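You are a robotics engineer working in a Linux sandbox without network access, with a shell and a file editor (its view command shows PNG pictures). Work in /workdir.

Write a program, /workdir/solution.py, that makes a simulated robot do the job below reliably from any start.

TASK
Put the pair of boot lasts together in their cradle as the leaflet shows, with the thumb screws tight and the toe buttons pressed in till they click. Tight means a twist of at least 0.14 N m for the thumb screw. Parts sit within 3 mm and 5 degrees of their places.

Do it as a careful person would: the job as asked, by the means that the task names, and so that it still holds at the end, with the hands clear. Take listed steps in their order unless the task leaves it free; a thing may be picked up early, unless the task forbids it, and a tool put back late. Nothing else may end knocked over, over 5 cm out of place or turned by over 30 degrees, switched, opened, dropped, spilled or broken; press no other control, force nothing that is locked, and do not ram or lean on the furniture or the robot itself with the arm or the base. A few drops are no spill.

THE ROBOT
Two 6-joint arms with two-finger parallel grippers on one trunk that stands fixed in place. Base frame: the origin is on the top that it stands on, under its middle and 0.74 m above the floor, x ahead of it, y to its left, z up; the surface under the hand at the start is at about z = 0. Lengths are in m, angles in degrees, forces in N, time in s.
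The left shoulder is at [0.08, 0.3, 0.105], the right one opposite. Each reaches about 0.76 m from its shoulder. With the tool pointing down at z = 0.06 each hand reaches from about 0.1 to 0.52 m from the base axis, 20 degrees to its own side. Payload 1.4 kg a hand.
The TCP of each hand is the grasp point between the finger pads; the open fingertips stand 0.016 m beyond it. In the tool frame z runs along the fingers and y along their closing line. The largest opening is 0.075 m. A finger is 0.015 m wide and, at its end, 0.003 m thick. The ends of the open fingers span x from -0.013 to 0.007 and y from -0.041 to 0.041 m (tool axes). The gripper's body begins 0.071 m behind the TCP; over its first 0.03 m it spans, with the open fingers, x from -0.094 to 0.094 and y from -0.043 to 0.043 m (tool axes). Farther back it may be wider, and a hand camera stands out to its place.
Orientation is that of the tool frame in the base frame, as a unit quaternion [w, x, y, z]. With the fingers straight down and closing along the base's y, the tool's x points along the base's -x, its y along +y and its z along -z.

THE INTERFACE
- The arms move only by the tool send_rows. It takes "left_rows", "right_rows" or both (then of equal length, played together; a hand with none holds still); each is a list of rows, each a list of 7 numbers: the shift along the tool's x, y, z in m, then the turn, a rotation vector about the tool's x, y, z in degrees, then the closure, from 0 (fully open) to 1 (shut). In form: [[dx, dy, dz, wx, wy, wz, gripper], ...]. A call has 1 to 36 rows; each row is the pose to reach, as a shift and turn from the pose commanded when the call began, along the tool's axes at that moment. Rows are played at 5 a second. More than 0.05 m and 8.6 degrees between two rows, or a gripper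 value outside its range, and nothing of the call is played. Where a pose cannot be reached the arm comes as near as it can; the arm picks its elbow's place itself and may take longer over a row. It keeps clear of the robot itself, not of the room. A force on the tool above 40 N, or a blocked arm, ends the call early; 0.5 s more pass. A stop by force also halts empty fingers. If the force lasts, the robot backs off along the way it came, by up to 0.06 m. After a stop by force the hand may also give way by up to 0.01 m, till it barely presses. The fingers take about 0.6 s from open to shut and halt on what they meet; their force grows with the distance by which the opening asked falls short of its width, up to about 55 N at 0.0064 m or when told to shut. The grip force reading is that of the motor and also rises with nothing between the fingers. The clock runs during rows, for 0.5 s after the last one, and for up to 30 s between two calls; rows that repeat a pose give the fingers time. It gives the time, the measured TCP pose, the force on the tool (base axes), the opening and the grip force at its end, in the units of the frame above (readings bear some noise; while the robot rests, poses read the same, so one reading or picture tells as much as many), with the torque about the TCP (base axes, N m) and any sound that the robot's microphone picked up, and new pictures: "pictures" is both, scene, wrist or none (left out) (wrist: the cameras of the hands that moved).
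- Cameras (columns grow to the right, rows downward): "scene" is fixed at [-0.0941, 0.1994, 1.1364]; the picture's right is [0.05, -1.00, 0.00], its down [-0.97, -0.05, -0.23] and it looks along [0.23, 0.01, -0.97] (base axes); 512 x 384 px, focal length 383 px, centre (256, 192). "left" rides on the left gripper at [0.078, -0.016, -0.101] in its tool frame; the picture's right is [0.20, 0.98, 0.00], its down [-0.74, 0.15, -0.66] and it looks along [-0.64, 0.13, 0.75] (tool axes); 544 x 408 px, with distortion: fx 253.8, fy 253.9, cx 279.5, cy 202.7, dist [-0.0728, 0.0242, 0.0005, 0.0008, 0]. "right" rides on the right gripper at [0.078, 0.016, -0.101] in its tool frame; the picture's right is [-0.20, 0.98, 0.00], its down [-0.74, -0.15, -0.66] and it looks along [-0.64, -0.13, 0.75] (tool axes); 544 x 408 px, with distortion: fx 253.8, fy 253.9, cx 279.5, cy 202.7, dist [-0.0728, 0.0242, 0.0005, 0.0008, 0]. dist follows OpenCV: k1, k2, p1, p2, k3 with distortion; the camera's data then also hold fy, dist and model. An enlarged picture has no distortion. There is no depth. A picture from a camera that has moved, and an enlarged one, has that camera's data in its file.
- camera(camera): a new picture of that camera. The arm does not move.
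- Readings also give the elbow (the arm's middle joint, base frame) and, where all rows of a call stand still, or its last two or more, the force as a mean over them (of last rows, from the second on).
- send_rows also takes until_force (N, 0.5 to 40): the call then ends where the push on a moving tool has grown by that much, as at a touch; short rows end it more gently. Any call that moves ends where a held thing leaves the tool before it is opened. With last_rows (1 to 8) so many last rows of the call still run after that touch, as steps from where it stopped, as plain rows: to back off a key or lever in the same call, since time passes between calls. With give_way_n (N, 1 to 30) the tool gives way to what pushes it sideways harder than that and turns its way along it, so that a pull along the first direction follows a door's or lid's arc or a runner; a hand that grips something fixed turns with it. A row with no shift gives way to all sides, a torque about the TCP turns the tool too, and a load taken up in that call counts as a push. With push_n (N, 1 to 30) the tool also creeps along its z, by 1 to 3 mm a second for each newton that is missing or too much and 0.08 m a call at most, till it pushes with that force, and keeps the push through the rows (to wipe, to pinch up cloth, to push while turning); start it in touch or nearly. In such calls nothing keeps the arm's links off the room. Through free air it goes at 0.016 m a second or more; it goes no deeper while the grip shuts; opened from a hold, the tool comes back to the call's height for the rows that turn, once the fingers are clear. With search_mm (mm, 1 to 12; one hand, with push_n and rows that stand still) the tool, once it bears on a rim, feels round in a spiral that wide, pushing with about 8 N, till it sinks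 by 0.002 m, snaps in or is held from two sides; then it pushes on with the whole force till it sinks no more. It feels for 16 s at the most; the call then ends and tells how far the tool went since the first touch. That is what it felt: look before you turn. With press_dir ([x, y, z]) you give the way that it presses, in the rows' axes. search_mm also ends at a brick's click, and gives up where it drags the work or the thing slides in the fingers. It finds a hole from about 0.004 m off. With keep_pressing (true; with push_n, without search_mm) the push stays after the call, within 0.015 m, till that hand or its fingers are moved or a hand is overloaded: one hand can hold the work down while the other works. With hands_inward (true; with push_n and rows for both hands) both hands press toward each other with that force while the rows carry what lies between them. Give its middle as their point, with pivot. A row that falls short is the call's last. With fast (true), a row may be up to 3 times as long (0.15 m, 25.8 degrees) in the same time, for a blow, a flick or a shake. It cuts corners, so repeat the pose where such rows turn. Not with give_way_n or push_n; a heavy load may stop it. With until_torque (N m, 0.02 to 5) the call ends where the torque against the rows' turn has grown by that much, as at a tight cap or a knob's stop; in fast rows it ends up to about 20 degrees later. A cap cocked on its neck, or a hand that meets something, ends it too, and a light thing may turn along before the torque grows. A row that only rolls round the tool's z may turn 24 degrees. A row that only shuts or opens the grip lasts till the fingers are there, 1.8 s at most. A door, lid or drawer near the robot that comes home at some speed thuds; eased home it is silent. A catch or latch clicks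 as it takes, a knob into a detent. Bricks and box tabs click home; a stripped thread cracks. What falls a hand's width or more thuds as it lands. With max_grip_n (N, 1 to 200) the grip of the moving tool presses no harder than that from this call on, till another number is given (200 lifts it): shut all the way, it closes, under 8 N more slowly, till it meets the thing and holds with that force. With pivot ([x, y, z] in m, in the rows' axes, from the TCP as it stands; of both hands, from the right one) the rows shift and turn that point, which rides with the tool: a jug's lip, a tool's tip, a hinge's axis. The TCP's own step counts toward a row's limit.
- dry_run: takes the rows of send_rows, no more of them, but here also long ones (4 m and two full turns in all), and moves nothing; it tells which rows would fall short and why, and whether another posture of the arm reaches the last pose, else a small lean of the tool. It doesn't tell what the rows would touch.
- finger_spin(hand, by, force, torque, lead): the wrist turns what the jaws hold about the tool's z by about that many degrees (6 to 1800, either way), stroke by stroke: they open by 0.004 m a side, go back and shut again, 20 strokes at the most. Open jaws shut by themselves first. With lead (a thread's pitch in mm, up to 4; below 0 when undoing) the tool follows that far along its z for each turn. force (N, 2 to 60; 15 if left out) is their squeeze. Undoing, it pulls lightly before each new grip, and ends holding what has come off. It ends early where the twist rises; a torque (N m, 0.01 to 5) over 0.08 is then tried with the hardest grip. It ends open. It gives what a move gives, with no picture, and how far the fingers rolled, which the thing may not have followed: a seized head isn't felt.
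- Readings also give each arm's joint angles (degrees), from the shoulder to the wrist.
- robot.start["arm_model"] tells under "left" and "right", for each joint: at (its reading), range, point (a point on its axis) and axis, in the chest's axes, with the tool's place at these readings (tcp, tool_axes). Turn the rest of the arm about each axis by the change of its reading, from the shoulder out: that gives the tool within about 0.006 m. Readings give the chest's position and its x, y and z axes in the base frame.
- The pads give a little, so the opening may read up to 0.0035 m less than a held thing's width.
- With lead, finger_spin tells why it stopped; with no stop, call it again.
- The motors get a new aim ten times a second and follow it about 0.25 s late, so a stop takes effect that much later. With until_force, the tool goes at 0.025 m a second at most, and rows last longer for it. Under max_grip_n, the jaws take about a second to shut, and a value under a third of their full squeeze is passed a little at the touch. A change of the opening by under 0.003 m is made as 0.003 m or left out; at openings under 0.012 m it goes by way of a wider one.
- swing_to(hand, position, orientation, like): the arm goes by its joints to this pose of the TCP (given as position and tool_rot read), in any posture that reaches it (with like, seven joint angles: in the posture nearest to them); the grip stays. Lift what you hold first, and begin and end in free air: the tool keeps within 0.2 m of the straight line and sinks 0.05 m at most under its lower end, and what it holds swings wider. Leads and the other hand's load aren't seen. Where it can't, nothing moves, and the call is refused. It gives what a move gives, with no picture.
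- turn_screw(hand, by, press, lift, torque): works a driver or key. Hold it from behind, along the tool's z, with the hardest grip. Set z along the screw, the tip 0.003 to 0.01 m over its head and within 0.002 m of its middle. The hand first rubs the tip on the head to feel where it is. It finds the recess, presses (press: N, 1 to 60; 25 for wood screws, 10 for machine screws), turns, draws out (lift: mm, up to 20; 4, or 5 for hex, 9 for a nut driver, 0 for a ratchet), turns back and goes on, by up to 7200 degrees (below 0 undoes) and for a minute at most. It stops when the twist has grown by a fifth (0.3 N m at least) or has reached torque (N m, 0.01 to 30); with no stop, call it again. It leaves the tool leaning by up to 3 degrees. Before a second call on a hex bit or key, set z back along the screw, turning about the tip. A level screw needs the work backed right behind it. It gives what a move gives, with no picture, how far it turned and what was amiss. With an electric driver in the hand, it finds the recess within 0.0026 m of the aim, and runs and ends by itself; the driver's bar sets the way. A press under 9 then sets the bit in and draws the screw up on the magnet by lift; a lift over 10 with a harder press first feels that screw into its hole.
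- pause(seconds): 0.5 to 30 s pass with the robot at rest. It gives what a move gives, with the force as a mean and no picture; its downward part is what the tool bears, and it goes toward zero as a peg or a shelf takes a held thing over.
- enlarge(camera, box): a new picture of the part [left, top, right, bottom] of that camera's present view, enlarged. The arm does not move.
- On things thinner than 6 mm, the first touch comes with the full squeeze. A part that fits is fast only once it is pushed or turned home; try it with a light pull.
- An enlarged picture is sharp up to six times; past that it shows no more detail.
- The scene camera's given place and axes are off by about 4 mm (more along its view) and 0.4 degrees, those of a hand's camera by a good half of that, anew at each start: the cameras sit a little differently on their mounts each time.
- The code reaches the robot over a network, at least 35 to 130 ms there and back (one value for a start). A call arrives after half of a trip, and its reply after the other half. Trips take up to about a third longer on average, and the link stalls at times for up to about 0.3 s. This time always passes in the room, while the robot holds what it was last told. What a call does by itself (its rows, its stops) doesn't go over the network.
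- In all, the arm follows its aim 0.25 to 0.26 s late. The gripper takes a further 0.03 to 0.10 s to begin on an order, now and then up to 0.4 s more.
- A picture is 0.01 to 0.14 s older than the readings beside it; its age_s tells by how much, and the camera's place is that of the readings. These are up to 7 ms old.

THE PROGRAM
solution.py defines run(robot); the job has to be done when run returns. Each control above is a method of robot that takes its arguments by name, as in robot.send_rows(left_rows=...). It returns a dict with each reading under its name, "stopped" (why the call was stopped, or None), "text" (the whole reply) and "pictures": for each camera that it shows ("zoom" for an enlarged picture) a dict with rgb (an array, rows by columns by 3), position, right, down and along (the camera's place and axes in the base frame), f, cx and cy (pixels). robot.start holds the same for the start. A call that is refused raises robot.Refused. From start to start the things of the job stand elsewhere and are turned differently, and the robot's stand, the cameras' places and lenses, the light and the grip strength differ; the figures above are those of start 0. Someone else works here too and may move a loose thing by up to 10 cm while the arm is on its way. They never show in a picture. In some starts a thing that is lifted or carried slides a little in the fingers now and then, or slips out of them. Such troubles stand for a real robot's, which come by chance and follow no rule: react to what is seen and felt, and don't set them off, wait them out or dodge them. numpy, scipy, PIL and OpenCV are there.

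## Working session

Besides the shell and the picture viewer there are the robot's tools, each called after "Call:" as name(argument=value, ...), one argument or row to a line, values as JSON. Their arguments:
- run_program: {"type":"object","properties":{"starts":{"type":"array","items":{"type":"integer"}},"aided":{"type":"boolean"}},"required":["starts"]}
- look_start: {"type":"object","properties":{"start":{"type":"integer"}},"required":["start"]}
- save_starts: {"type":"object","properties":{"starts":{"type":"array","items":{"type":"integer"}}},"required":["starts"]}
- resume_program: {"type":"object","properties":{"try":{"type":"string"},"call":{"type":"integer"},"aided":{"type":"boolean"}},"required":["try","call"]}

Start 0 reads:
time: 0.0
left_position: [0.3928, 0.2969, 0.1155]
left_tool_rot: [-0.021, 0.0, 1.0, -0.002]
left_wrist_force: [-0.3, -0.5, 0.6]
left_wrist_torque: [-0.01, 0.0, -0.02]
left_opening: 0.075
left_grip_force: 0.0
left_joint angles: [0.4, 25.8, 0.0, 75.5, 81.2, 89.8, 0.4]
left_elbow: [0.195, 0.299, 0.3429]
right_position: [0.3977, -0.2965, 0.1226]
right_tool_rot: [-0.011, 0.0, 1.0, 0.003]
right_wrist_force: [0.1, -0.8, 0.2]
right_wrist_torque: [-0.01, 0.03, -0.02]
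right_opening: 0.075
right_grip_force: 0.1
right_joint angles: [0.4, 26.0, 0.0, 73.4, 82.0, 89.7, 0.4]
right_elbow: [0.196, -0.2991, 0.3418]
chest position: [-0.0, -0.0001, 0.1049]
chest axes: [[1.0, 0.0, 0.0], [0.0, 1.0, 0.0], [0.0, 0.0, 1.0]]
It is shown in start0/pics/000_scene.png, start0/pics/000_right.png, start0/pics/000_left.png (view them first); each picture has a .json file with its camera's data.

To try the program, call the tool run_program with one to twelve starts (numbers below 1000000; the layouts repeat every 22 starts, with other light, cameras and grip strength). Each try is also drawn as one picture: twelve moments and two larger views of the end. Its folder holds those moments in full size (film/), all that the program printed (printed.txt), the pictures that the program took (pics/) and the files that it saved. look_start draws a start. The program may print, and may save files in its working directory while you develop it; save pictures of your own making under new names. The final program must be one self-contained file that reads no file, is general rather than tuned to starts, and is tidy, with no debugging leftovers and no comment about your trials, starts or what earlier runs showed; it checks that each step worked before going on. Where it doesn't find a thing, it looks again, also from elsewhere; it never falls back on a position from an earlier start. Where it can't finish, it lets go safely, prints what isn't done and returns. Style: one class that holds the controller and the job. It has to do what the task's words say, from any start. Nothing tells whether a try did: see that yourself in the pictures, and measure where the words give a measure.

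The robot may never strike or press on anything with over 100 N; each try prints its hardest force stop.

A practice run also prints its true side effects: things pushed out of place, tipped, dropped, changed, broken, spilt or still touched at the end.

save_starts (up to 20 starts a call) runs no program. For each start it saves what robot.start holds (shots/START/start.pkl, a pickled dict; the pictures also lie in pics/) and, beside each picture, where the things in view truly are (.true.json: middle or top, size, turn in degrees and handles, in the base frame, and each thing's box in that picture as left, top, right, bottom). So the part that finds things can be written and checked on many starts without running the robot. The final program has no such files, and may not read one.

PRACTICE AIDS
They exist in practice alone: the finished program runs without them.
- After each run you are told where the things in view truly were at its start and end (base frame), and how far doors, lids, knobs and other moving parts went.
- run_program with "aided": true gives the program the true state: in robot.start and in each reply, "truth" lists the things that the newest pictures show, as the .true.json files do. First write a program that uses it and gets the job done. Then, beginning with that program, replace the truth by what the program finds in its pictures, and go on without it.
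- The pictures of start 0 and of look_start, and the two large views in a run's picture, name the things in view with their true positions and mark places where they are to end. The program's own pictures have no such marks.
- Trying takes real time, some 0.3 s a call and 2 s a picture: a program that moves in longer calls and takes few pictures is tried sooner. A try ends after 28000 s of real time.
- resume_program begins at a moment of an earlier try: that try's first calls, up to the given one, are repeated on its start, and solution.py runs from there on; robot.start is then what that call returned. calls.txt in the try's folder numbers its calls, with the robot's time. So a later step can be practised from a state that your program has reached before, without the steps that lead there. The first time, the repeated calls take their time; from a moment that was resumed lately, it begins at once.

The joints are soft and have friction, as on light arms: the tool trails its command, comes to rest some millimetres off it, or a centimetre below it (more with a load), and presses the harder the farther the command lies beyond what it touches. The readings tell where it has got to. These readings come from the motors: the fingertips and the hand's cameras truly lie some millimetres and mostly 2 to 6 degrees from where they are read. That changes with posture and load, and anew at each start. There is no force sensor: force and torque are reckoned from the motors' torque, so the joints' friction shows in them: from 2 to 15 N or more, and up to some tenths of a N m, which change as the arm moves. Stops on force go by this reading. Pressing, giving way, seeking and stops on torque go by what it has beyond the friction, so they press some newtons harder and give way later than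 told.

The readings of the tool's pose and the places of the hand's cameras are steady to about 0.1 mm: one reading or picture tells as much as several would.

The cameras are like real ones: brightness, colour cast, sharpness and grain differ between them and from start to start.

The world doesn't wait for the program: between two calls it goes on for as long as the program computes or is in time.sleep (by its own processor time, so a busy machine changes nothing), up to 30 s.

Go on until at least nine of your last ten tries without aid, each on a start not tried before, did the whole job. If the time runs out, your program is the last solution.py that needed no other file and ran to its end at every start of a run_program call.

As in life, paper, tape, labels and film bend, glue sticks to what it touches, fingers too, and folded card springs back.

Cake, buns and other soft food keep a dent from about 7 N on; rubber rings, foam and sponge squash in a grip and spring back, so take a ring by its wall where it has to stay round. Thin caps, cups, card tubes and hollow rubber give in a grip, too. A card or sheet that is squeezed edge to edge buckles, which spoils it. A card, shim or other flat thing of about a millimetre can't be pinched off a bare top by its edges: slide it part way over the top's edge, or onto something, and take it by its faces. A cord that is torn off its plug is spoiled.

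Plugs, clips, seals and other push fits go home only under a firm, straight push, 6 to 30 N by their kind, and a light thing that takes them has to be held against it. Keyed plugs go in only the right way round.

```bash
cd /workdir && ls -laR . | head -50 && cat start0/pics/*.json
```

```text
.:
total 16
drwxr-xr-x  4 agent agent 4096 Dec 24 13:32 .
drwxr-xr-x 22 root  root  4096 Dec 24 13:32 ..
drwxr-xr-x  2 agent agent 4096 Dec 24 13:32 pics
drwxr-xr-x  3 agent agent 4096 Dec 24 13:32 start0

./pics:
total 8
drwxr-xr-x 2 agent agent 4096 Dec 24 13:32 .
drwxr-xr-x 4 agent agent 4096 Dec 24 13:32 ..

./start0:
total 12
drwxr-xr-x 3 agent agent 4096 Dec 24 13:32 .
drwxr-xr-x 4 agent agent 4096 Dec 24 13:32 ..
drwxr-xr-x 2 agent agent 4096 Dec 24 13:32 pics

./start0/pics:
total 796
drwxr-xr-x 2 agent agent   4096 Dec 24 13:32 .
drwxr-xr-x 3 agent agent   4096 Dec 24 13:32 ..
-rw-r--r-- 1 agent agent    276 Jan  1  1970 000_left.json
-rw-r--r-- 1 agent agent 256059 Jan  1  1970 000_left.png
-rw-r--r-- 1 agent agent    276 Jan  1  1970 000_right.json
-rw-r--r-- 1 agent agent 262392 Jan  1  1970 000_right.png
-rw-r--r-- 1 agent agent    199 Jan  1  1970 000_scene.json
-rw-r--r-- 1 agent agent 268340 Jan  1  1970 000_scene.png
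{"position": [0.3195, 0.2807, 0.2188], "right": [-0.2029, 0.9791, 0.0052], "down": [0.7648, 0.1551, 0.6252], "along": [0.6115, 0.1308, -0.7803], "f": 253.8, "cx": 279.5, "cy": 202.7, "fy": 253.9, "dist": [-0.0728, 0.0242, 0.0005, 0.0008, 0], "model": "radial", "age_s": 0.035}{"position": [0.3222, -0.2802, 0.2249], "right": [0.2034, 0.9792, 0.0002], "down": [0.7529, -0.1564, 0.6393], "along": [0.626, -0.1299, -0.769], "f": 253.8, "cx": 279.5, "cy": 202.7, "fy": 253.9, "dist": [-0.0728, 0.0242, 0.0005, 0.0008, 0], "model": "radial", "age_s": 0.025}{"position": [-0.0941, 0.1994, 1.1364], "right": [0.0466, -0.9989, 0.0], "down": [-0.9725, -0.0454, -0.2285], "along": [0.2283, 0.0107, -0.9735], "f": 383.1, "cx": 256.0, "cy": 192.0, "age_s": 0.095}
```

View /workdir/start0/pics/000_scene.png

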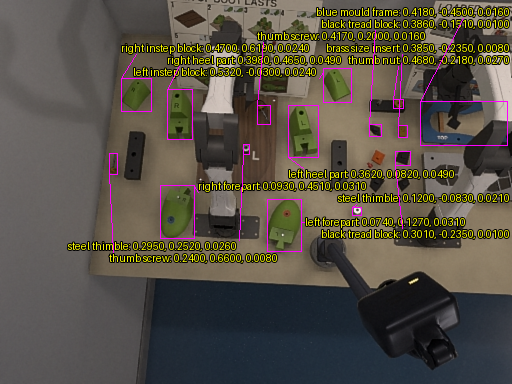

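View /workdir/start0/pics/000_right.png

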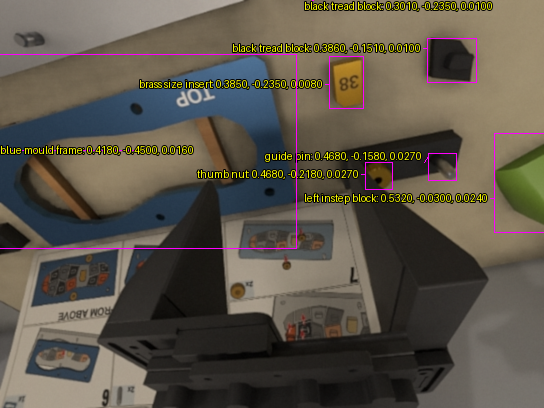

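View /workdir/start0/pics/000_left.png

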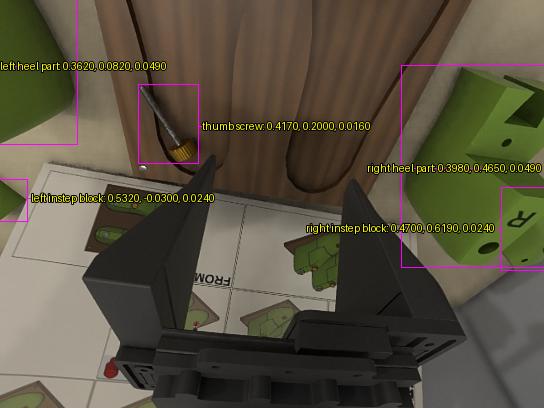

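Call:
save_starts(
  starts=[0,1,2,3,4,5,6,7,8,9,10,11,12,13,14,15,16,17,18,19],
)

```text
shots/0: start.pkl, pics/000_scene.true.json, pics/000_right.true.json, pics/000_left.true.json
shots/1: start.pkl, pics/000_scene.true.json, pics/000_right.true.json, pics/000_left.true.json
shots/2: start.pkl, pics/000_scene.true.json, pics/000_right.true.json, pics/000_left.true.json
shots/3: start.pkl, pics/000_scene.true.json, pics/000_right.true.json, pics/000_left.true.json
shots/4: start.pkl, pics/000_scene.true.json, pics/000_right.true.json, pics/000_left.true.json
shots/5: start.pkl, pics/000_scene.true.json, pics/000_right.true.json, pics/000_left.true.json
shots/6: start.pkl, pics/000_scene.true.json, pics/000_right.true.json, pics/000_left.true.json
shots/7: start.pkl, pics/000_scene.true.json, pics/000_right.true.json, pics/000_left.true.json
shots/8: start.pkl, pics/000_scene.true.json, pics/000_right.true.json, pics/000_left.true.json
shots/9: start.pkl, pics/000_scene.true.json, pics/000_right.true.json, pics/000_left.true.json
shots/10: start.pkl, pics/000_scene.true.json, pics/000_right.true.json, pics/000_left.true.json
shots/11: start.pkl, pics/000_scene.true.json, pics/000_right.true.json, pics/000_left.true.json
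shots/12: start.pkl, pics/000_scene.true.json, pics/000_right.true.json, pics/000_left.true.json
shots/13: start.pkl, pics/000_scene.true.json, pics/000_right.true.json, pics/000_left.true.json
shots/14: start.pkl, pics/000_scene.true.json, pics/000_right.true.json, pics/000_left.true.json
shots/15: start.pkl, pics/000_scene.true.json, pics/000_right.true.json, pics/000_left.true.json
shots/16: start.pkl, pics/000_scene.true.json, pics/000_right.true.json, pics/000_left.true.json
shots/17: start.pkl, pics/000_scene.true.json, pics/000_right.true.json, pics/000_left.true.json
shots/18: start.pkl, pics/000_scene.true.json, pics/000_right.true.json, pics/000_left.true.json
shots/19: start.pkl, pics/000_scene.true.json, pics/000_right.true.json, pics/000_left.true.json
```

Call:
look_start(
  start=1,
)

```text
time: 0.0
left_position: [0.3986, 0.2967, 0.1105]
left_tool_rot: [-0.01, 0.0, 1.0, -0.003]
left_wrist_force: [-0.4, -1.1, -0.1]
left_wrist_torque: [-0.01, -0.02, -0.04]
left_opening: 0.075
left_grip_force: 0.0
left_joint angles: [0.4, 25.9, 0.0, 76.2, 79.1, 89.7, 0.4]
left_elbow: [0.1951, 0.2989, 0.343]
right_position: [0.3973, -0.2971, 0.118]
right_tool_rot: [-0.018, 0.001, 1.0, 0.002]
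right_wrist_force: [-0.1, -0.2, -0.7]
right_wrist_torque: [0.04, 0.02, 0.06]
right_opening: 0.075
right_grip_force: 0.0
right_joint angles: [0.4, 26.6, 0.0, 73.6, 81.9, 89.8, 0.4]
right_elbow: [0.198, -0.299, 0.3412]
chest position: [0.0, -0.0001, 0.105]
chest axes: [[1.0, 0.0, 0.0], [0.0, 1.0, 0.0], [0.0, 0.0, 1.0]]
pictures: runs/002_start1/pics/000_scene.png, runs/002_start1/pics/000_right.png, runs/002_start1/pics/000_left.png
```

```bash
cd /workdir && ls -R shots/0 runs | head -40; cat shots/0/pics/000_scene.true.json; echo; python3 -c "
import pickle
d=pickle.load(open('shots/0/start.pkl','rb'))
for k,v in d.items():
    if k!='pictures': print(k, repr(v)[:3000])
for k,v in d['pictures'].items():
    print(k,{a:(b if a!='rgb' else b.shape) for a,b in v.items()})
"; nproc; free -g; python3 -c "import cv2,scipy,numpy;print(cv2.__version__,scipy.__version__,numpy.__version__)"; pip list 2>/dev/null; which gcc g++ cc
```

```text
runs:
002_start1

runs/002_start1:
pics

runs/002_start1/pics:
000_left.json
000_left.png
000_right.json
000_right.png
000_scene.json
000_scene.png

shots/0:
pics
start.pkl

shots/0/pics:
000_left.json
000_left.png
000_left.true.json
000_right.json
000_right.png
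000_right.true.json
000_scene.json
000_scene.png
000_scene.true.json
{"time_s": 0.0, "things": [{"name": "left forepart", "centre": [0.074, 0.127, 0.031], "size": [0.155, 0.094, 0.062], "yaw": -10.0, "tilt": 0, "foot_top_z": [0.0, 0.062], "box": [267, 199, 301, 251]}, {"name": "left heel part", "centre": [0.362, 0.082, 0.049], "size": [0.137, 0.074, 0.098], "yaw": -168.0, "tilt": 0, "foot_top_z": [0.0, 0.098], "box": [288, 105, 318, 157]}, {"name": "left instep block", "centre": [0.532, -0.03, 0.024], "size": [0.082, 0.068, 0.048], "yaw": -150.0, "tilt": 0, "foot_top_z": [0.0, 0.048], "box": [323, 68, 351, 102]}, {"name": "steel thimble", "centre": [0.12, -0.083, 0.021], "size": [0.021, 0.021, 0.042], "yaw": -118.0, "tilt": 0, "foot_top_z": [0.0, 0.042], "box": [352, 207, 361, 215]}, {"name": "right forepart", "centre": [0.093, 0.451, 0.031], "size": [0.155, 0.094, 0.062], "yaw": 162.0, "tilt": 0, "foot_top_z": [0.0, 0.062], "box": [160, 185, 194, 238]}, {"name": "right heel part", "centre": [0.398, 0.465, 0.049], "size": [0.137, 0.074, 0.098], "yaw": -177.0, "tilt": 0, "foot_top_z": [0.0, 0.098], "box": [167, 89, 192, 139]}, {"name": "right instep block", "centre": [0.47, 0.619, 0.024], "size": [0.082, 0.068, 0.048], "yaw": 145.0, "tilt": 0, "foot_top_z": [0.0, 0.048], "box": [121, 78, 151, 111]}, {"name": "steel thimble", "centre": [0.295, 0.252, 0.026], "size": [0.021, 0.021, 0.042], "yaw": 95.0, "tilt": 0, "foot_top_z": [0.005, 0.047], "box": [243, 144, 249, 154]}, {"name": "thumb screw", "centre": [0.417, 0.2, 0.016], "size": [0.022, 0.022, 0.065], "yaw": -149.0, "tilt": 89, "foot_top_z": [0.004, 0.027], "box": [257, 105, 270, 124]}, {"name": "thumb screw", "centre": [0.24, 0.66, 0.008], "size": [0.022, 0.022, 0.065], "yaw": 4.0, "tilt": 81, "foot_top_z": [-0.008, 0.024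], "box": [109, 153, 117, 174]}, {"name": "brass size insert", "centre": [0.385, -0.235, 0.008], "size": [0.022, 0.034, 0.016], "yaw": -90.0, "tilt": 0, "foot_top_z": [0.0, 0.016], "box": [398, 125, 407, 137]}, {"name": "thumb nut", "centre": [0.468, -0.218, 0.027], "size": [0.027, 0.027, 0.018], "yaw": 90.0, "tilt": 0, "foot_top_z": [0.018, 0.036], "box": [393, 99, 403, 108]}, {"name": "black tread block", "centre": [0.301, -0.235, 0.01], "size": [0.043, 0.048, 0.02], "yaw": -97.0, "tilt": 0, "foot_top_z": [0.0, 0.02], "box": [395, 151, 410, 165]}, {"name": "guide pin", "centre": [0.468, -0.158, 0.027], "size": [0.01, 0.01, 0.045], "yaw": 90.0, "tilt": 0, "foot_top_z": [0.004, 0.049]}, {"name": "black tread block", "centre": [0.386, -0.151, 0.01], "size": [0.041, 0.031, 0.02], "yaw": -101.0, "tilt": 0, "foot_top_z": [0.0, 0.02], "box": [369, 124, 381, 136]}, {"name": "blue mould frame", "centre": [0.418, -0.45, 0.016], "size": [0.31, 0.14, 0.008], "yaw": -90.0, "tilt": 0, "foot_top_z": [0.012, 0.02], "box": [420, 101, 507, 145]}]}
stopped None
text 'time: 0.0\nleft_position: [0.3928, 0.2969, 0.1155]\nleft_tool_rot: [-0.021, 0.0, 1.0, -0.002]\nleft_wrist_force: [-0.3, -0.5, 0.6]\nleft_wrist_torque: [-0.01, 0.0, -0.02]\nleft_opening: 0.075\nleft_grip_force: 0.0\nleft_joint angles: [0.4, 25.8, 0.0, 75.5, 81.2, 89.8, 0.4]\nleft_elbow: [0.195, 0.299, 0.3429]\nright_position: [0.3977, -0.2965, 0.1226]\nright_tool_rot: [-0.011, 0.0, 1.0, 0.003]\nright_wrist_force: [0.1, -0.8, 0.2]\nright_wrist_torque: [-0.01, 0.03, -0.02]\nright_opening: 0.075\nright_grip_force: 0.1\nright_joint angles: [0.4, 26.0, 0.0, 73.4, 82.0, 89.7, 0.4]\nright_elbow: [0.196, -0.2991, 0.3418]\nchest position: [-0.0, -0.0001, 0.1049]\nchest axes: [[1.0, 0.0, 0.0], [0.0, 1.0, 0.0], [0.0, 0.0, 1.0]]'
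time 0.0
left_position [0.3928, 0.2969, 0.1155]
left_tool_rot [-0.021, 0.0, 1.0, -0.002]
left_wrist_force [-0.3, -0.5, 0.6]
left_wrist_torque [-0.01, 0.0, -0.02]
left_opening 0.075
left_grip_force 0.0
left_joint angles [0.4, 25.8, 0.0, 75.5, 81.2, 89.8, 0.4]
left_elbow [0.195, 0.299, 0.3429]
right_position [0.3977, -0.2965, 0.1226]
right_tool_rot [-0.011, 0.0, 1.0, 0.003]
right_wrist_force [0.1, -0.8, 0.2]
right_wrist_torque [-0.01, 0.03, -0.02]
right_opening 0.075
right_grip_force 0.1
right_joint angles [0.4, 26.0, 0.0, 73.4, 82.0, 89.7, 0.4]
right_elbow [0.196, -0.2991, 0.3418]
chest position [-0.0, -0.0001, 0.1049]
chest axes [[1.0, 0.0, 0.0], [0.0, 1.0, 0.0], [0.0, 0.0, 1.0]]
arm_model {'left': {'at': [0.4, 25.82, 0.0, 75.45, 81.15, 89.81, 0.44], 'range': [[-148.0, 173.0], [-88.0, 118.0], [0.0, 0.0], [2.0, 175.0], [-88.0, 88.0], [2.0, 178.0], [-118.0, 118.0]], 'point': [[0.06, 0.3, -0.0409], [0.08, 0.2998, 0.0], [0.08, 0.2998, 0.0], [0.195, 0.299, 0.2377], [0.447, 0.2973, 0.2486], [0.4833, 0.297, 0.173], [0.4424, 0.2972, 0.1394]], 'axis': [[0.0, 0.0, -1.0], [0.007, 1.0, 0.0], [0.0, 0.0, 0.0], [0.007, 1.0, 0.0], [0.007, 1.0, 0.0], [0.9991, -0.007, -0.0423], [0.0423, 0.003, 0.9991]], 'slides': [False, False, False, False, False, False, False], 'tcp': [0.3929, 0.2968, 0.0104], 'tool_axes': [[-0.9991, -0.0007, 0.0423], [-0.0009, 1.0, -0.003], [-0.0423, -0.003, -0.9991]]}, 'right': {'at': [0.39, 26.0, 0.0, 73.38, 81.95, 89.69, 0.37], 'range': [[-148.0, 173.0], [-88.0, 118.0], [0.0, 0.0], [2.0, 175.0], [-88.0, 88.0], [2.0, 178.0], [-118.0, 118.0]], 'point': [[0.06, -0.3, -0.0409], [0.08, -0.2998, 0.0], [0.08, -0.2998, 0.0], [0.1957, -0.2991, 0.2373], [0.4472, -0.2973, 0.2566], [0.485, -0.2971, 0.1817], [0.4447, -0.2972, 0.1473]], 'axis': [[0.0, 0.0, 1.0], [-0.0068, 1.0, 0.0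], [0.0, 0.0, 0.0], [-0.0068, 1.0, 0.0], [-0.0068, 1.0, 0.0], [-0.9997, -0.0068, 0.0232], [-0.0233, 0.0052, -0.9997]], 'slides': [False, False, False, False, False, False, False], 'tcp': [0.3977, -0.2965, 0.0174], 'tool_axes': [[-0.9997, -0.0003, 0.0233], [-0.0002, 1.0, 0.0052], [-0.0233, 0.0052, -0.9997]]}}
scene {'position': array([-0.0941,  0.1994,  1.1364]), 'right': array([ 0.0466, -0.9989,  0.    ]), 'down': array([-0.9725, -0.0454, -0.2285]), 'along': array([ 0.2283,  0.0107, -0.9735]), 'f': 383.1, 'cx': 256.0, 'cy': 192.0, 'age_s': 0.095, 'rgb': (384, 512, 3)}
right {'position': array([ 0.3222, -0.2802,  0.2249]), 'right': array([2.034e-01, 9.792e-01, 2.000e-04]), 'down': array([ 0.7529, -0.1564,  0.6393]), 'along': array([ 0.626 , -0.1299, -0.769 ]), 'f': 253.8, 'cx': 279.5, 'cy': 202.7, 'fy': 253.9, 'dist': array([-0.0728,  0.0242,  0.0005,  0.0008,  0.    ]), 'model': 'radial', 'age_s': 0.025, 'rgb': (408, 544, 3)}
left {'position': array([0.3195, 0.2807, 0.2188]), 'right': array([-0.2029,  0.9791,  0.0052]), 'down': array([0.7648, 0.1551, 0.6252]), 'along': array([ 0.6115,  0.1308, -0.7803]), 'f': 253.8, 'cx': 279.5, 'cy': 202.7, 'fy': 253.9, 'dist': array([-0.0728,  0.0242,  0.0005,  0.0008,  0.    ]), 'model': 'radial', 'age_s': 0.035, 'rgb': (408, 544, 3)}
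2
               total        used        free      shared  buff/cache   available
Mem:               3           0           3           0           0           3
Swap:              0           0           0
4.12.0 1.16.1 2.3.5which: no gcc in (/usr/local/sbin:/usr/local/bin:/usr/sbin:/usr/bin:/sbin:/bin)
which: no g++ in (/usr/local/sbin:/usr/local/bin:/usr/sbin:/usr/bin:/sbin:/bin)
which: no cc in (/usr/local/sbin:/usr/local/bin:/usr/sbin:/usr/bin:/sbin:/bin)
```

View /workdir/runs/002_start1/pics/000_scene.png

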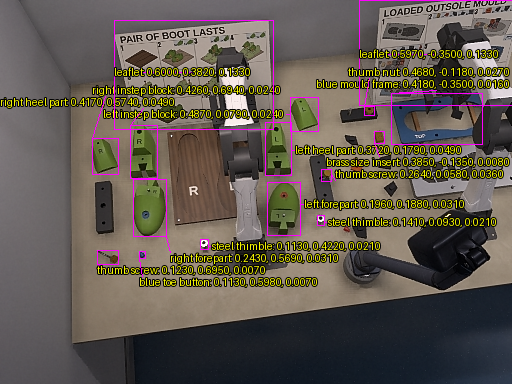

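```bash
cd /workdir && mkdir -p tmp && cat > tools_montage.py <<'E'
import sys,cv2,numpy as np
def montage(files,out,cols=3,scale=1.0,labels=None):
    ims=[cv2.imread(f) if isinstance(f,str) else f for f in files]
    ims=[cv2.resize(i,None,fx=scale,fy=scale,interpolation=cv2.INTER_CUBIC if scale>1 else cv2.INTER_AREA) for i in ims]
    h=max(i.shape[0] for i in ims);w=max(i.shape[1] for i in ims)
    rows=(len(ims)+cols-1)//cols
    M=np.zeros((rows*h,cols*w,3),np.uint8)
    for k,i in enumerate(ims):
        M[k//cols*h:k//cols*h+i.shape[0],k%cols*w:k%cols*w+i.shape[1]]=i
        t=labels[k] if labels else (files[k][-28:] if isinstance(files[k],str) else str(k))
        cv2.putText(M,t,(k%cols*w+4,k//cols*h+h-6),0,0.45,(0,255,255),1)
    cv2.imwrite(out,M)
if __name__=='__main__':
    montage(sys.argv[4:],sys.argv[1],int(sys.argv[2]),float(sys.argv[3]))
E
python3 tools_montage.py tmp/m.png 3 1 shots/{0,1,2,3,4,5,6,7,8}/pics/000_scene.png
python3 - <<'E'
import json,glob
for s in range(20):
    d={}
    print('--',s)
    seen=set()
    for c in ['scene','left','right']:
        for t in json.load(open(f'/workdir/shots/{s}/pics/000_{c}.true.json'))['things']:
            k=(t['name'],tuple(t.get('centre',[])))
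            if k in seen: continue
            seen.add(k)
            if any(w in t['name'] for w in ['fore','heel part','instep','thimble','screw','button','cradle','leaflet']):
                if s<4: print('  ',t['name'],t.get('centre'),t.get('size'),t.get('yaw'),t.get('tilt'),t.get('foot_top_z'),{k:v for k,v in t.items() if k not in('name','centre','size','yaw','tilt','foot_top_z','box')})
E
```

```text
-- 0
   left forepart [0.074, 0.127, 0.031] [0.155, 0.094, 0.062] -10.0 0 [0.0, 0.062] {}
   left heel part [0.362, 0.082, 0.049] [0.137, 0.074, 0.098] -168.0 0 [0.0, 0.098] {}
   left instep block [0.532, -0.03, 0.024] [0.082, 0.068, 0.048] -150.0 0 [0.0, 0.048] {}
   steel thimble [0.12, -0.083, 0.021] [0.021, 0.021, 0.042] -118.0 0 [0.0, 0.042] {}
   right forepart [0.093, 0.451, 0.031] [0.155, 0.094, 0.062] 162.0 0 [0.0, 0.062] {}
   right heel part [0.398, 0.465, 0.049] [0.137, 0.074, 0.098] -177.0 0 [0.0, 0.098] {}
   right instep block [0.47, 0.619, 0.024] [0.082, 0.068, 0.048] 145.0 0 [0.0, 0.048] {}
   steel thimble [0.295, 0.252, 0.026] [0.021, 0.021, 0.042] 95.0 0 [0.005, 0.047] {}
   thumb screw [0.417, 0.2, 0.016] [0.022, 0.022, 0.065] -149.0 89 [0.004, 0.027] {}
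   thumb screw [0.24, 0.66, 0.008] [0.022, 0.022, 0.065] 4.0 81 [-0.008, 0.024] {}
-- 1
   left forepart [0.196, 0.188, 0.031] [0.155, 0.094, 0.062] -10.0 0 [0.0, 0.062] {}
   left heel part [0.372, 0.179, 0.049] [0.137, 0.074, 0.098] 175.0 0 [0.0, 0.098] {}
   left instep block [0.487, 0.079, 0.024] [0.082, 0.068, 0.048] -166.0 0 [0.0, 0.048] {}
   steel thimble [0.141, 0.093, 0.021] [0.021, 0.021, 0.042] -92.0 0 [0.0, 0.042] {}
   right forepart [0.243, 0.569, 0.031] [0.155, 0.094, 0.062] 167.0 0 [0.0, 0.062] {}
   right heel part [0.417, 0.574, 0.049] [0.137, 0.074, 0.098] 177.0 0 [0.0, 0.098] {}
   right instep block [0.426, 0.694, 0.024] [0.082, 0.068, 0.048] -167.0 0 [0.0, 0.048] {}
   steel thimble [0.113, 0.422, 0.021] [0.021, 0.021, 0.042] -69.0 0 [0.0, 0.042] {}
   thumb screw [0.264, 0.058, 0.036] [0.022, 0.022, 0.065] 55.0 8 [0.002, 0.071] {}
   thumb screw [0.123, 0.695, 0.007] [0.022, 0.022, 0.065] 117.0 81 [-0.011, 0.026] {}
   blue toe button [0.113, 0.598, 0.007] [0.014, 0.014, 0.019] 23.0 90 [0.0, 0.014] {}
   leaflet [0.597, -0.35, 0.133] [0.42, 0.193, 0.265] -90.0 0 [0.0, 0.265] {}
   leaflet [0.6, 0.382, 0.133] [0.42, 0.193, 0.265] -91.0 0 [0.0, 0.265] {}
-- 2
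   left forepart [0.252, -0.02, 0.031] [0.155, 0.094, 0.062] -177.0 0 [0.0, 0.062] {}
   left heel part [0.417, -0.014, 0.049] [0.137, 0.074, 0.098] -177.0 0 [0.0, 0.098] {}
   left instep block [0.509, -0.109, 0.024] [0.082, 0.068, 0.048] 177.0 0 [0.0, 0.048] {}
   steel thimble [0.156, 0.065, 0.021] [0.021, 0.021, 0.042] 162.0 0 [0.0, 0.042] {}
   right forepart [0.221, 0.396, 0.031] [0.155, 0.094, 0.062] 170.0 0 [0.0, 0.062] {}
   right heel part [0.417, 0.374, 0.049] [0.137, 0.074, 0.098] 177.0 0 [0.0, 0.098] {}
   right instep block [0.523, 0.487, 0.024] [0.082, 0.068, 0.048] -165.0 0 [0.0, 0.048] {}
   steel thimble [0.292, 0.124, 0.026] [0.021, 0.021, 0.042] 80.0 0 [0.005, 0.047] {}
   thumb screw [0.106, -0.125, 0.007] [0.022, 0.022, 0.065] -179.0 81 [-0.011, 0.026] {}
   red toe button [0.25, -0.202, 0.007] [0.014, 0.014, 0.019] 97.0 90 [0.0, 0.014] {}
   thumb screw [0.072, 0.174, 0.008] [0.022, 0.022, 0.065] 28.0 81 [-0.008, 0.024] {}
   blue toe button [0.339, 0.538, 0.007] [0.014, 0.014, 0.019] -114.0 90 [0.0, 0.014] {}
-- 3
   left forepart [0.202, 0.03, 0.031] [0.155, 0.094, 0.062] -177.0 0 [0.0, 0.062] {}
   left heel part [0.367, 0.036, 0.049] [0.137, 0.074, 0.098] -177.0 0 [0.0, 0.098] {}
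   left instep block [0.392, -0.06, 0.024] [0.082, 0.068, 0.048] -174.0 0 [0.0, 0.048] {}
   steel thimble [0.124, 0.187, 0.021] [0.021, 0.021, 0.042] -165.0 0 [0.0, 0.042] {}
   right forepart [0.054, 0.485, 0.031] [0.155, 0.094, 0.062] -157.0 0 [0.0, 0.062] {}
   right heel part [0.302, 0.415, 0.049] [0.137, 0.074, 0.098] -179.0 0 [0.0, 0.098] {}
   right instep block [0.349, 0.571, 0.024] [0.082, 0.068, 0.048] -157.0 0 [0.0, 0.048] {}
   steel thimble [0.128, 0.257, 0.021] [0.021, 0.021, 0.042] 18.0 0 [0.0, 0.042] {}
   thumb screw [0.054, 0.096, 0.007] [0.022, 0.022, 0.065] 145.0 81 [-0.011, 0.026] {}
   red toe button [0.29, -0.13, 0.007] [0.014, 0.014, 0.019] -118.0 90 [0.0, 0.014] {}
   thumb screw [0.45, 0.508, 0.008] [0.022, 0.022, 0.065] 106.0 81 [-0.008, 0.024] {}
   leaflet [0.547, 0.23, 0.133] [0.42, 0.193, 0.265] -90.0 0 [0.0, 0.265] {}
-- 4
-- 5
-- 6
-- 7
-- 8
-- 9
-- 10
-- 11
-- 12
-- 13
-- 14
-- 15
-- 16
-- 17
-- 18
-- 19
```

View /workdir/tmp/m.png

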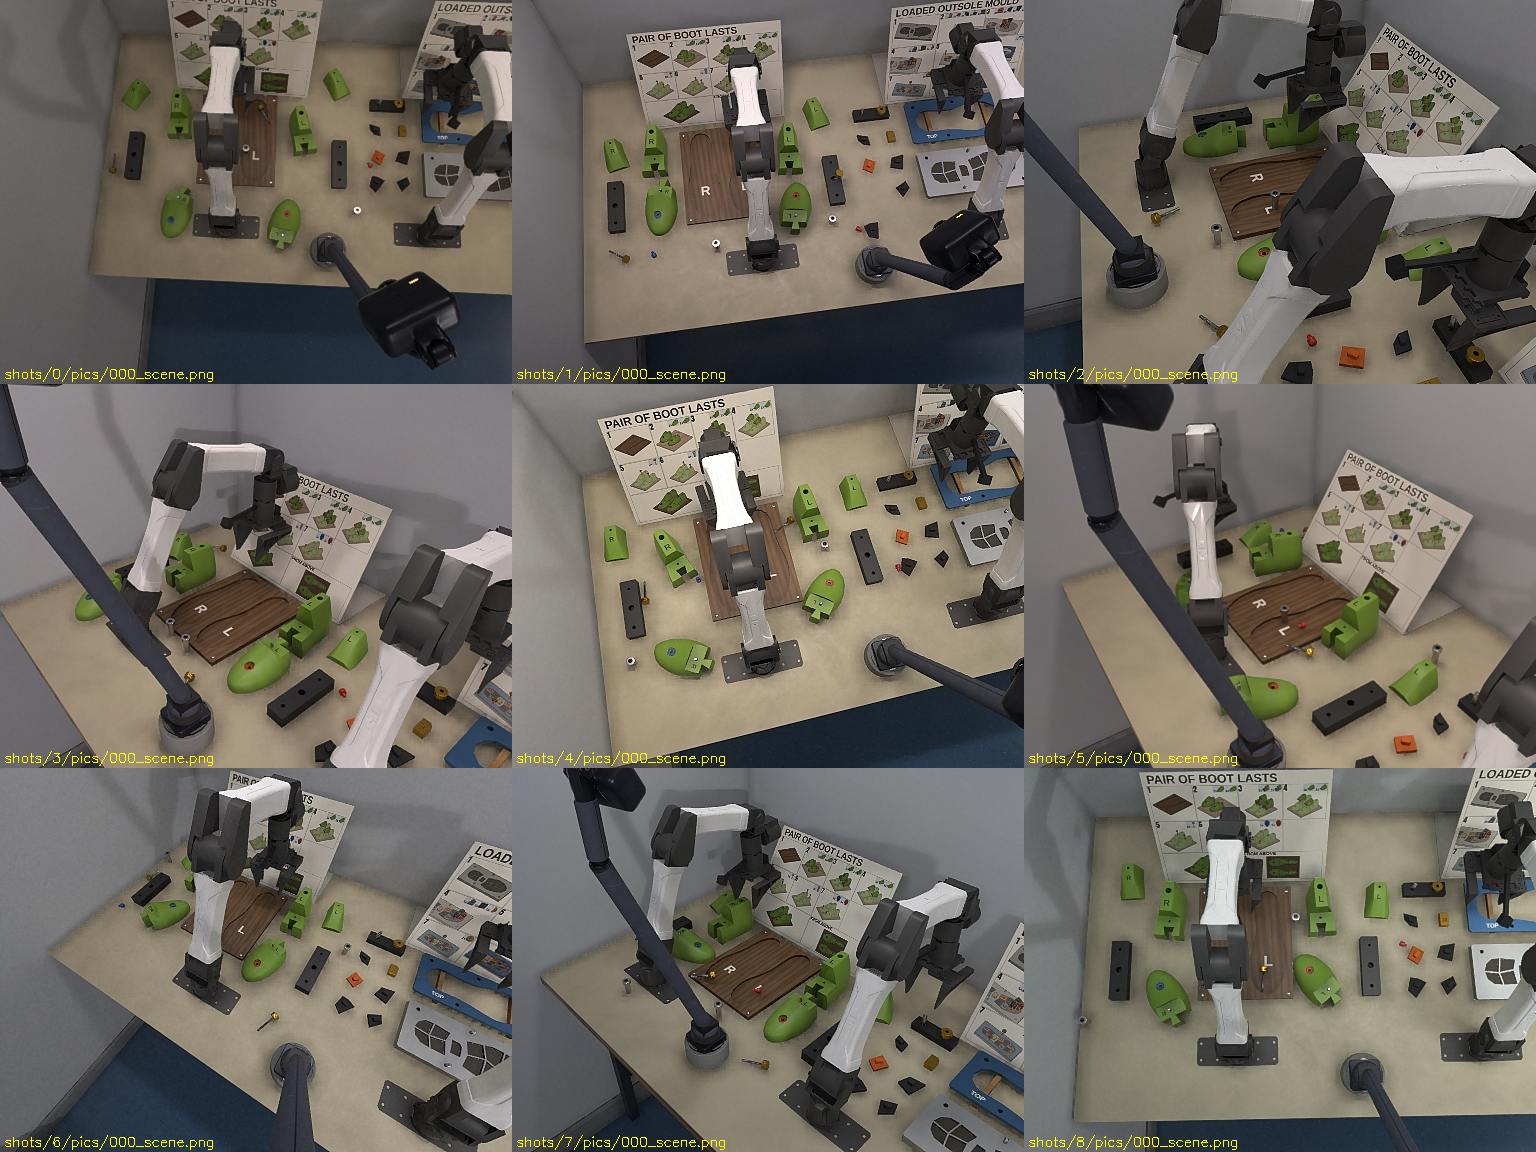

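```bash
cd /workdir && python3 tools_montage.py tmp/m.png 4 0.95 shots/{9,10,11,12,13,14,15,16,17,18,19}/pics/000_scene.png
cat > solution.py <<'E'
import numpy as np, cv2
def run(robot):
    print([m for m in dir(robot) if not m.startswith('_')])
    r=robot.send_rows(left_rows=[[0,-0.04*i,-0.02*i,0,0,0,0] for i in range(1,8)],pictures='both')
    print(r['text'])
    print({k:v for k,v in r.items() if k not in('text','pictures')})
    for b in [[130,0,300,128],[130,0,215,64],[215,0,300,64],[130,45,215,109],[215,45,300,109]]:
        r=robot.enlarge(camera='scene',box=b)
        print(r['text'], {k:v for k,v in r['pictures']['zoom'].items() if k!='rgb'}, r['pictures']['zoom']['rgb'].shape)
E
```

```text
(no output)
```

View /workdir/tmp/m.png

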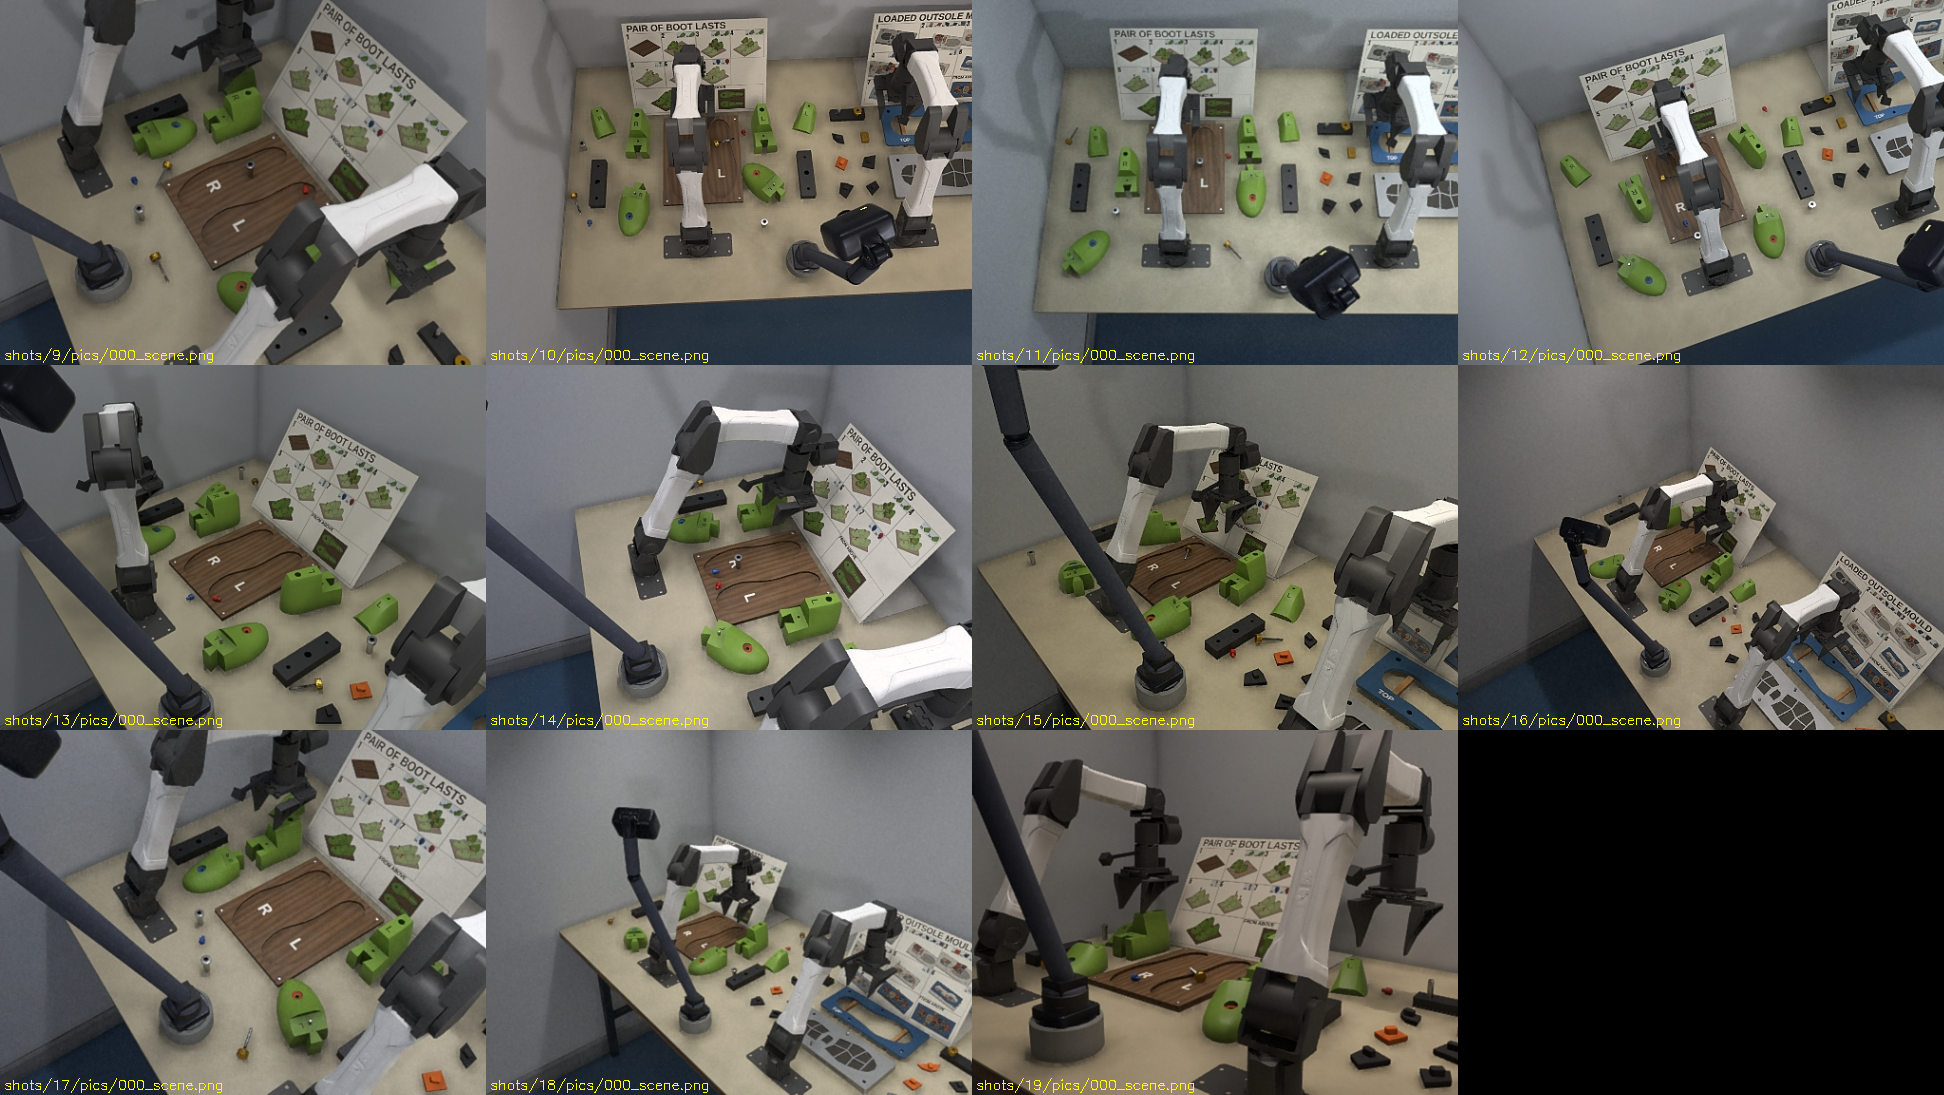

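Call:
run_program(
  starts=[8],
  aided=true,
)

```text
start 8: the program ran to its end; ended at 2 s after 6 calls; force stops 0; side effects: none; picture: runs/003_start8/film.png
truly, at the start (base frame, m): left forepart middle [0.232, 0.102, 0.031], turned 40.0 degrees; left heel part middle [0.417, 0.086, 0.049], turned -177.0 degrees; left instep block middle [0.436, -0.065, 0.024], turned 176.0 degrees; steel thimble middle [0.391, 0.15, 0.021], turned -2.0 degrees; right forepart middle [0.195, 0.475, 0.031], turned 26.0 degrees; right heel part middle [0.414, 0.467, 0.049], turned 174.0 degrees; right instep block middle [0.498, 0.579, 0.024], turned -178.0 degrees; steel thimble middle [0.139, 0.671, 0.021], turned -114.0 degrees; thumb screw middle [0.235, 0.236, 0.015], turned 174.0 degrees; red toe button middle [0.322, -0.126, 0.007], turned -113.0 degrees; blue toe button middle [0.332, 0.282, 0.019], turned 152.0 degrees; brass size insert middle [0.385, -0.235, 0.008], turned -90.0 degrees; thumb nut middle [0.468, -0.218, 0.027], turned 90.0 degrees; black tread block middle [0.301, -0.235, 0.01], turned -97.0 degrees; guide pin middle [0.468, -0.158, 0.027], turned 90.0 degrees; blue mould frame middle [0.418, -0.45, 0.016], turned -90.0 degrees
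truly, at the end (base frame, m): left forepart middle [0.232, 0.102, 0.031], turned 40.0 degrees; left heel part middle [0.417, 0.086, 0.049], turned -177.0 degrees; left instep block middle [0.436, -0.065, 0.024], turned 176.0 degrees; steel thimble middle [0.391, 0.15, 0.021], turned -2.0 degrees; right forepart middle [0.195, 0.475, 0.031], turned 26.0 degrees; right heel part middle [0.414, 0.467, 0.049], turned 174.0 degrees; right instep block middle [0.498, 0.579, 0.024], turned -178.0 degrees; steel thimble middle [0.139, 0.671, 0.021], turned -114.0 degrees; thumb screw middle [0.235, 0.236, 0.015], turned 174.0 degrees; red toe button middle [0.322, -0.126, 0.007], turned -113.0 degrees; thumb screw middle [0.238, 0.374, 0.016], turned 139.0 degrees; blue toe button middle [0.332, 0.282, 0.019], turned 152.0 degrees; brass size insert middle [0.385, -0.235, 0.008], turned -90.0 degrees; thumb nut middle [0.468, -0.218, 0.027], turned 90.0 degrees; black tread block middle [0.301, -0.235, 0.01], turned -97.0 degrees; guide pin middle [0.468, -0.158, 0.027], turned 90.0 degrees
}, {'name': 'red toe button', 'centre': [0.322, -0.126, 0.007], 'size': [0.014, 0.014, 0.019], 'yaw': -113.0, 'tilt': 90, 'foot_top_z': [0.0, 0.014]}, {'name': 'thumb screw', 'centre': [0.238, 0.374, 0.016], 'size': [0.022, 0.022, 0.065], 'yaw': 139.0, 'tilt': 89, 'foot_top_z': [0.004, 0.027]}, {'name': 'blue toe button', 'centre': [0.332, 0.282, 0.019], 'size': [0.014, 0.014, 0.019], 'yaw': 152.0, 'tilt': 90, 'foot_top_z': [0.011, 0.027]}, {'name': 'brass size insert', 'centre': [0.385, -0.235, 0.008], 'size': [0.022, 0.034, 0.016], 'yaw': -90.0, 'tilt': 0, 'foot_top_z': [0.0, 0.016]}, {'name': 'thumb nut', 'centre': [0.468, -0.218, 0.027], 'size': [0.027, 0.027, 0.018], 'yaw': 90.0, 'tilt':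 0, 'foot_top_z': [0.018, 0.036]}, {'name': 'black tread block', 'centre': [0.301, -0.235, 0.01], 'size': [0.043, 0.048, 0.02], 'yaw': -97.0, 'tilt': 0, 'foot_top_z': [0.0, 0.02]}, {'name': 'guide pin', 'centre': [0.468, -0.158, 0.027], 'size': [0.01, 0.01, 0.045], 'yaw': 90.0, 'tilt': 0, 'foot_top_z': [0.004, 0.049]}]}
3.00 times; it has an f, cx and cy of its own {'position': array([0.0427, 0.1966, 1.1325]), 'right': array([-0.0234, -0.9997,  0.    ]), 'down': array([-0.9771,  0.0229, -0.2115]), 'along': array([ 0.2114, -0.0049, -0.9774]), 'f': 1357.2, 'cx': 379.0, 'cy': 576.0, 'age_s': 0.046} (384, 512, 3)
6.00 times; it has an f, cx and cy of its own {'position': array([0.0427, 0.1966, 1.1325]), 'right': array([-0.0234, -0.9997,  0.    ]), 'down': array([-0.9771,  0.0229, -0.2115]), 'along': array([ 0.2114, -0.0049, -0.9774]), 'f': 2714.3, 'cx': 757.0, 'cy': 1152.0, 'age_s': 0.026} (384, 512, 3)
6.00 times; it has an f, cx and cy of its own {'position': array([0.0427, 0.1966, 1.1325]), 'right': array([-0.0234, -0.9997,  0.    ]), 'down': array([-0.9771,  0.0229, -0.2115]), 'along': array([ 0.2114, -0.0049, -0.9774]), 'f': 2714.3, 'cx': 247.0, 'cy': 1152.0, 'age_s': 0.053} (384, 512, 3)
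6.00 times; it has an f, cx and cy of its own {'position': array([0.0427, 0.1966, 1.1325]), 'right': array([-0.0234, -0.9997,  0.    ]), 'down': array([-0.9771,  0.0229, -0.2115]), 'along': array([ 0.2114, -0.0049, -0.9774]), 'f': 2714.3, 'cx': 757.0, 'cy': 882.0, 'age_s': 0.022} (384, 512, 3)
6.00 times; it has an f, cx and cy of its own {'position': array([0.0427, 0.1966, 1.1325]), 'right': array([-0.0234, -0.9997,  0.    ]), 'down': array([-0.9771,  0.0229, -0.2115]), 'along': array([ 0.2114, -0.0049, -0.9774]), 'f': 2714.3, 'cx': 247.0, 'cy': 882.0, 'age_s': 0.026} (384, 512, 3)
```

```bash
cd /workdir && ls runs/003_start8 runs/003_start8/* && cat runs/003_start8/calls.txt; head -c 1500 runs/003_start8/printed.txt; python3 tools_montage.py tmp/m.png 2 1.5 runs/003_start8/pics/*zoom.png
```

```text
runs/003_start8/calls.txt
runs/003_start8/film.png
runs/003_start8/printed.txt
runs/003_start8/solution.py

runs/003_start8:
calls.txt
film
film.png
pics
printed.txt
solution.py

runs/003_start8/film:
00_0s.png
01_0s.png
02_0s.png
03_1s.png
04_1s.png
05_1s.png
06_1s.png
07_1s.png
08_1s.png
09_2s.png
10_2s.png
11_2s.png

runs/003_start8/pics:
000_left.json
000_left.png
000_right.json
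000_right.png
000_scene.json
000_scene.png
001_left.json
001_left.png
001_scene.json
001_scene.png
002_zoom.json
002_zoom.png
003_zoom.json
003_zoom.png
004_zoom.json
004_zoom.png
005_zoom.json
005_zoom.png
006_zoom.json
006_zoom.png
1 1.2 s send_rows
2 1.3 s enlarge
3 1.4 s enlarge
4 1.4 s enlarge
5 1.5 s enlarge
6 1.6 s enlarge
['Refused', 'start']
time: 1.2
left_position: [0.4113, 0.2126, 0.1406]
left_tool_rot: [0.019, 0.0, 1.0, -0.009]
left_wrist_force: [-1.7, 0.2, -1.1]
left_wrist_torque: [-0.03, -0.16, -0.02]
left_opening: 0.075
left_grip_force: 0.1
left_joint angles: [12.2, 28.7, 0.0, 64.6, 84.3, 89.5, 12.2]
left_elbow: [0.2032, 0.269, 0.3369]
left hand out of reach, approached as far as the arm can: row 3 (row 3: joint 4 at its end (1 is at the shoulder); short by 0.042 m and 0.0 degrees)
right_position: [0.397, -0.2962, 0.1181]
right_tool_rot: [-0.019, 0.0, 1.0, 0.003]
right_wrist_force: [0.7, 0.5, -0.1]
right_wrist_torque: [0.0, 0.02, -0.01]
right_opening: 0.075
right_grip_force: 0.1
right_joint angles: [0.4, 26.7, 0.0, 73.5, 81.9, 89.7, 0.4]
right_elbow: [0.1979, -0.2992, 0.3412]
left joints allow a turn about the tool's z of: [130.0, -110.0]
chest position: [0.0001, -0.0, 0.105]
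chest axes: [[1.0, 0.0, 0.0], [0.0, 1.0, 0.0], [0.0, 0.0, 1.0]]
{'stopped': None, 'time': 1.2, 'left_position': [0.4113, 0.2126, 0.1406], 'left_tool_rot': [0.019, 0.0, 1.0, -0.009], 'left_wrist_force': [-1.7, 0.2, -1.1], 'left_wrist_torque': [-0.03, -0.16, -0.02], 'left_opening': 0.075, 'left_grip_force': 0.1, 'left_joint angles': [12.2, 28.7, 0.0, 64.6, 84.3, 89.5, 12.2], 'left_elbow': [0.2032, 0.269, 0.3369], 'left hand out of reach, approached as far as the arm can': 'row 3 (row 3: joint 4 at its end (1 is at the shoulder); short by 0.042 m and 0.0 degrees)', 'right_position': [0.397, -0.2962, 0.1181], 'right_to
```

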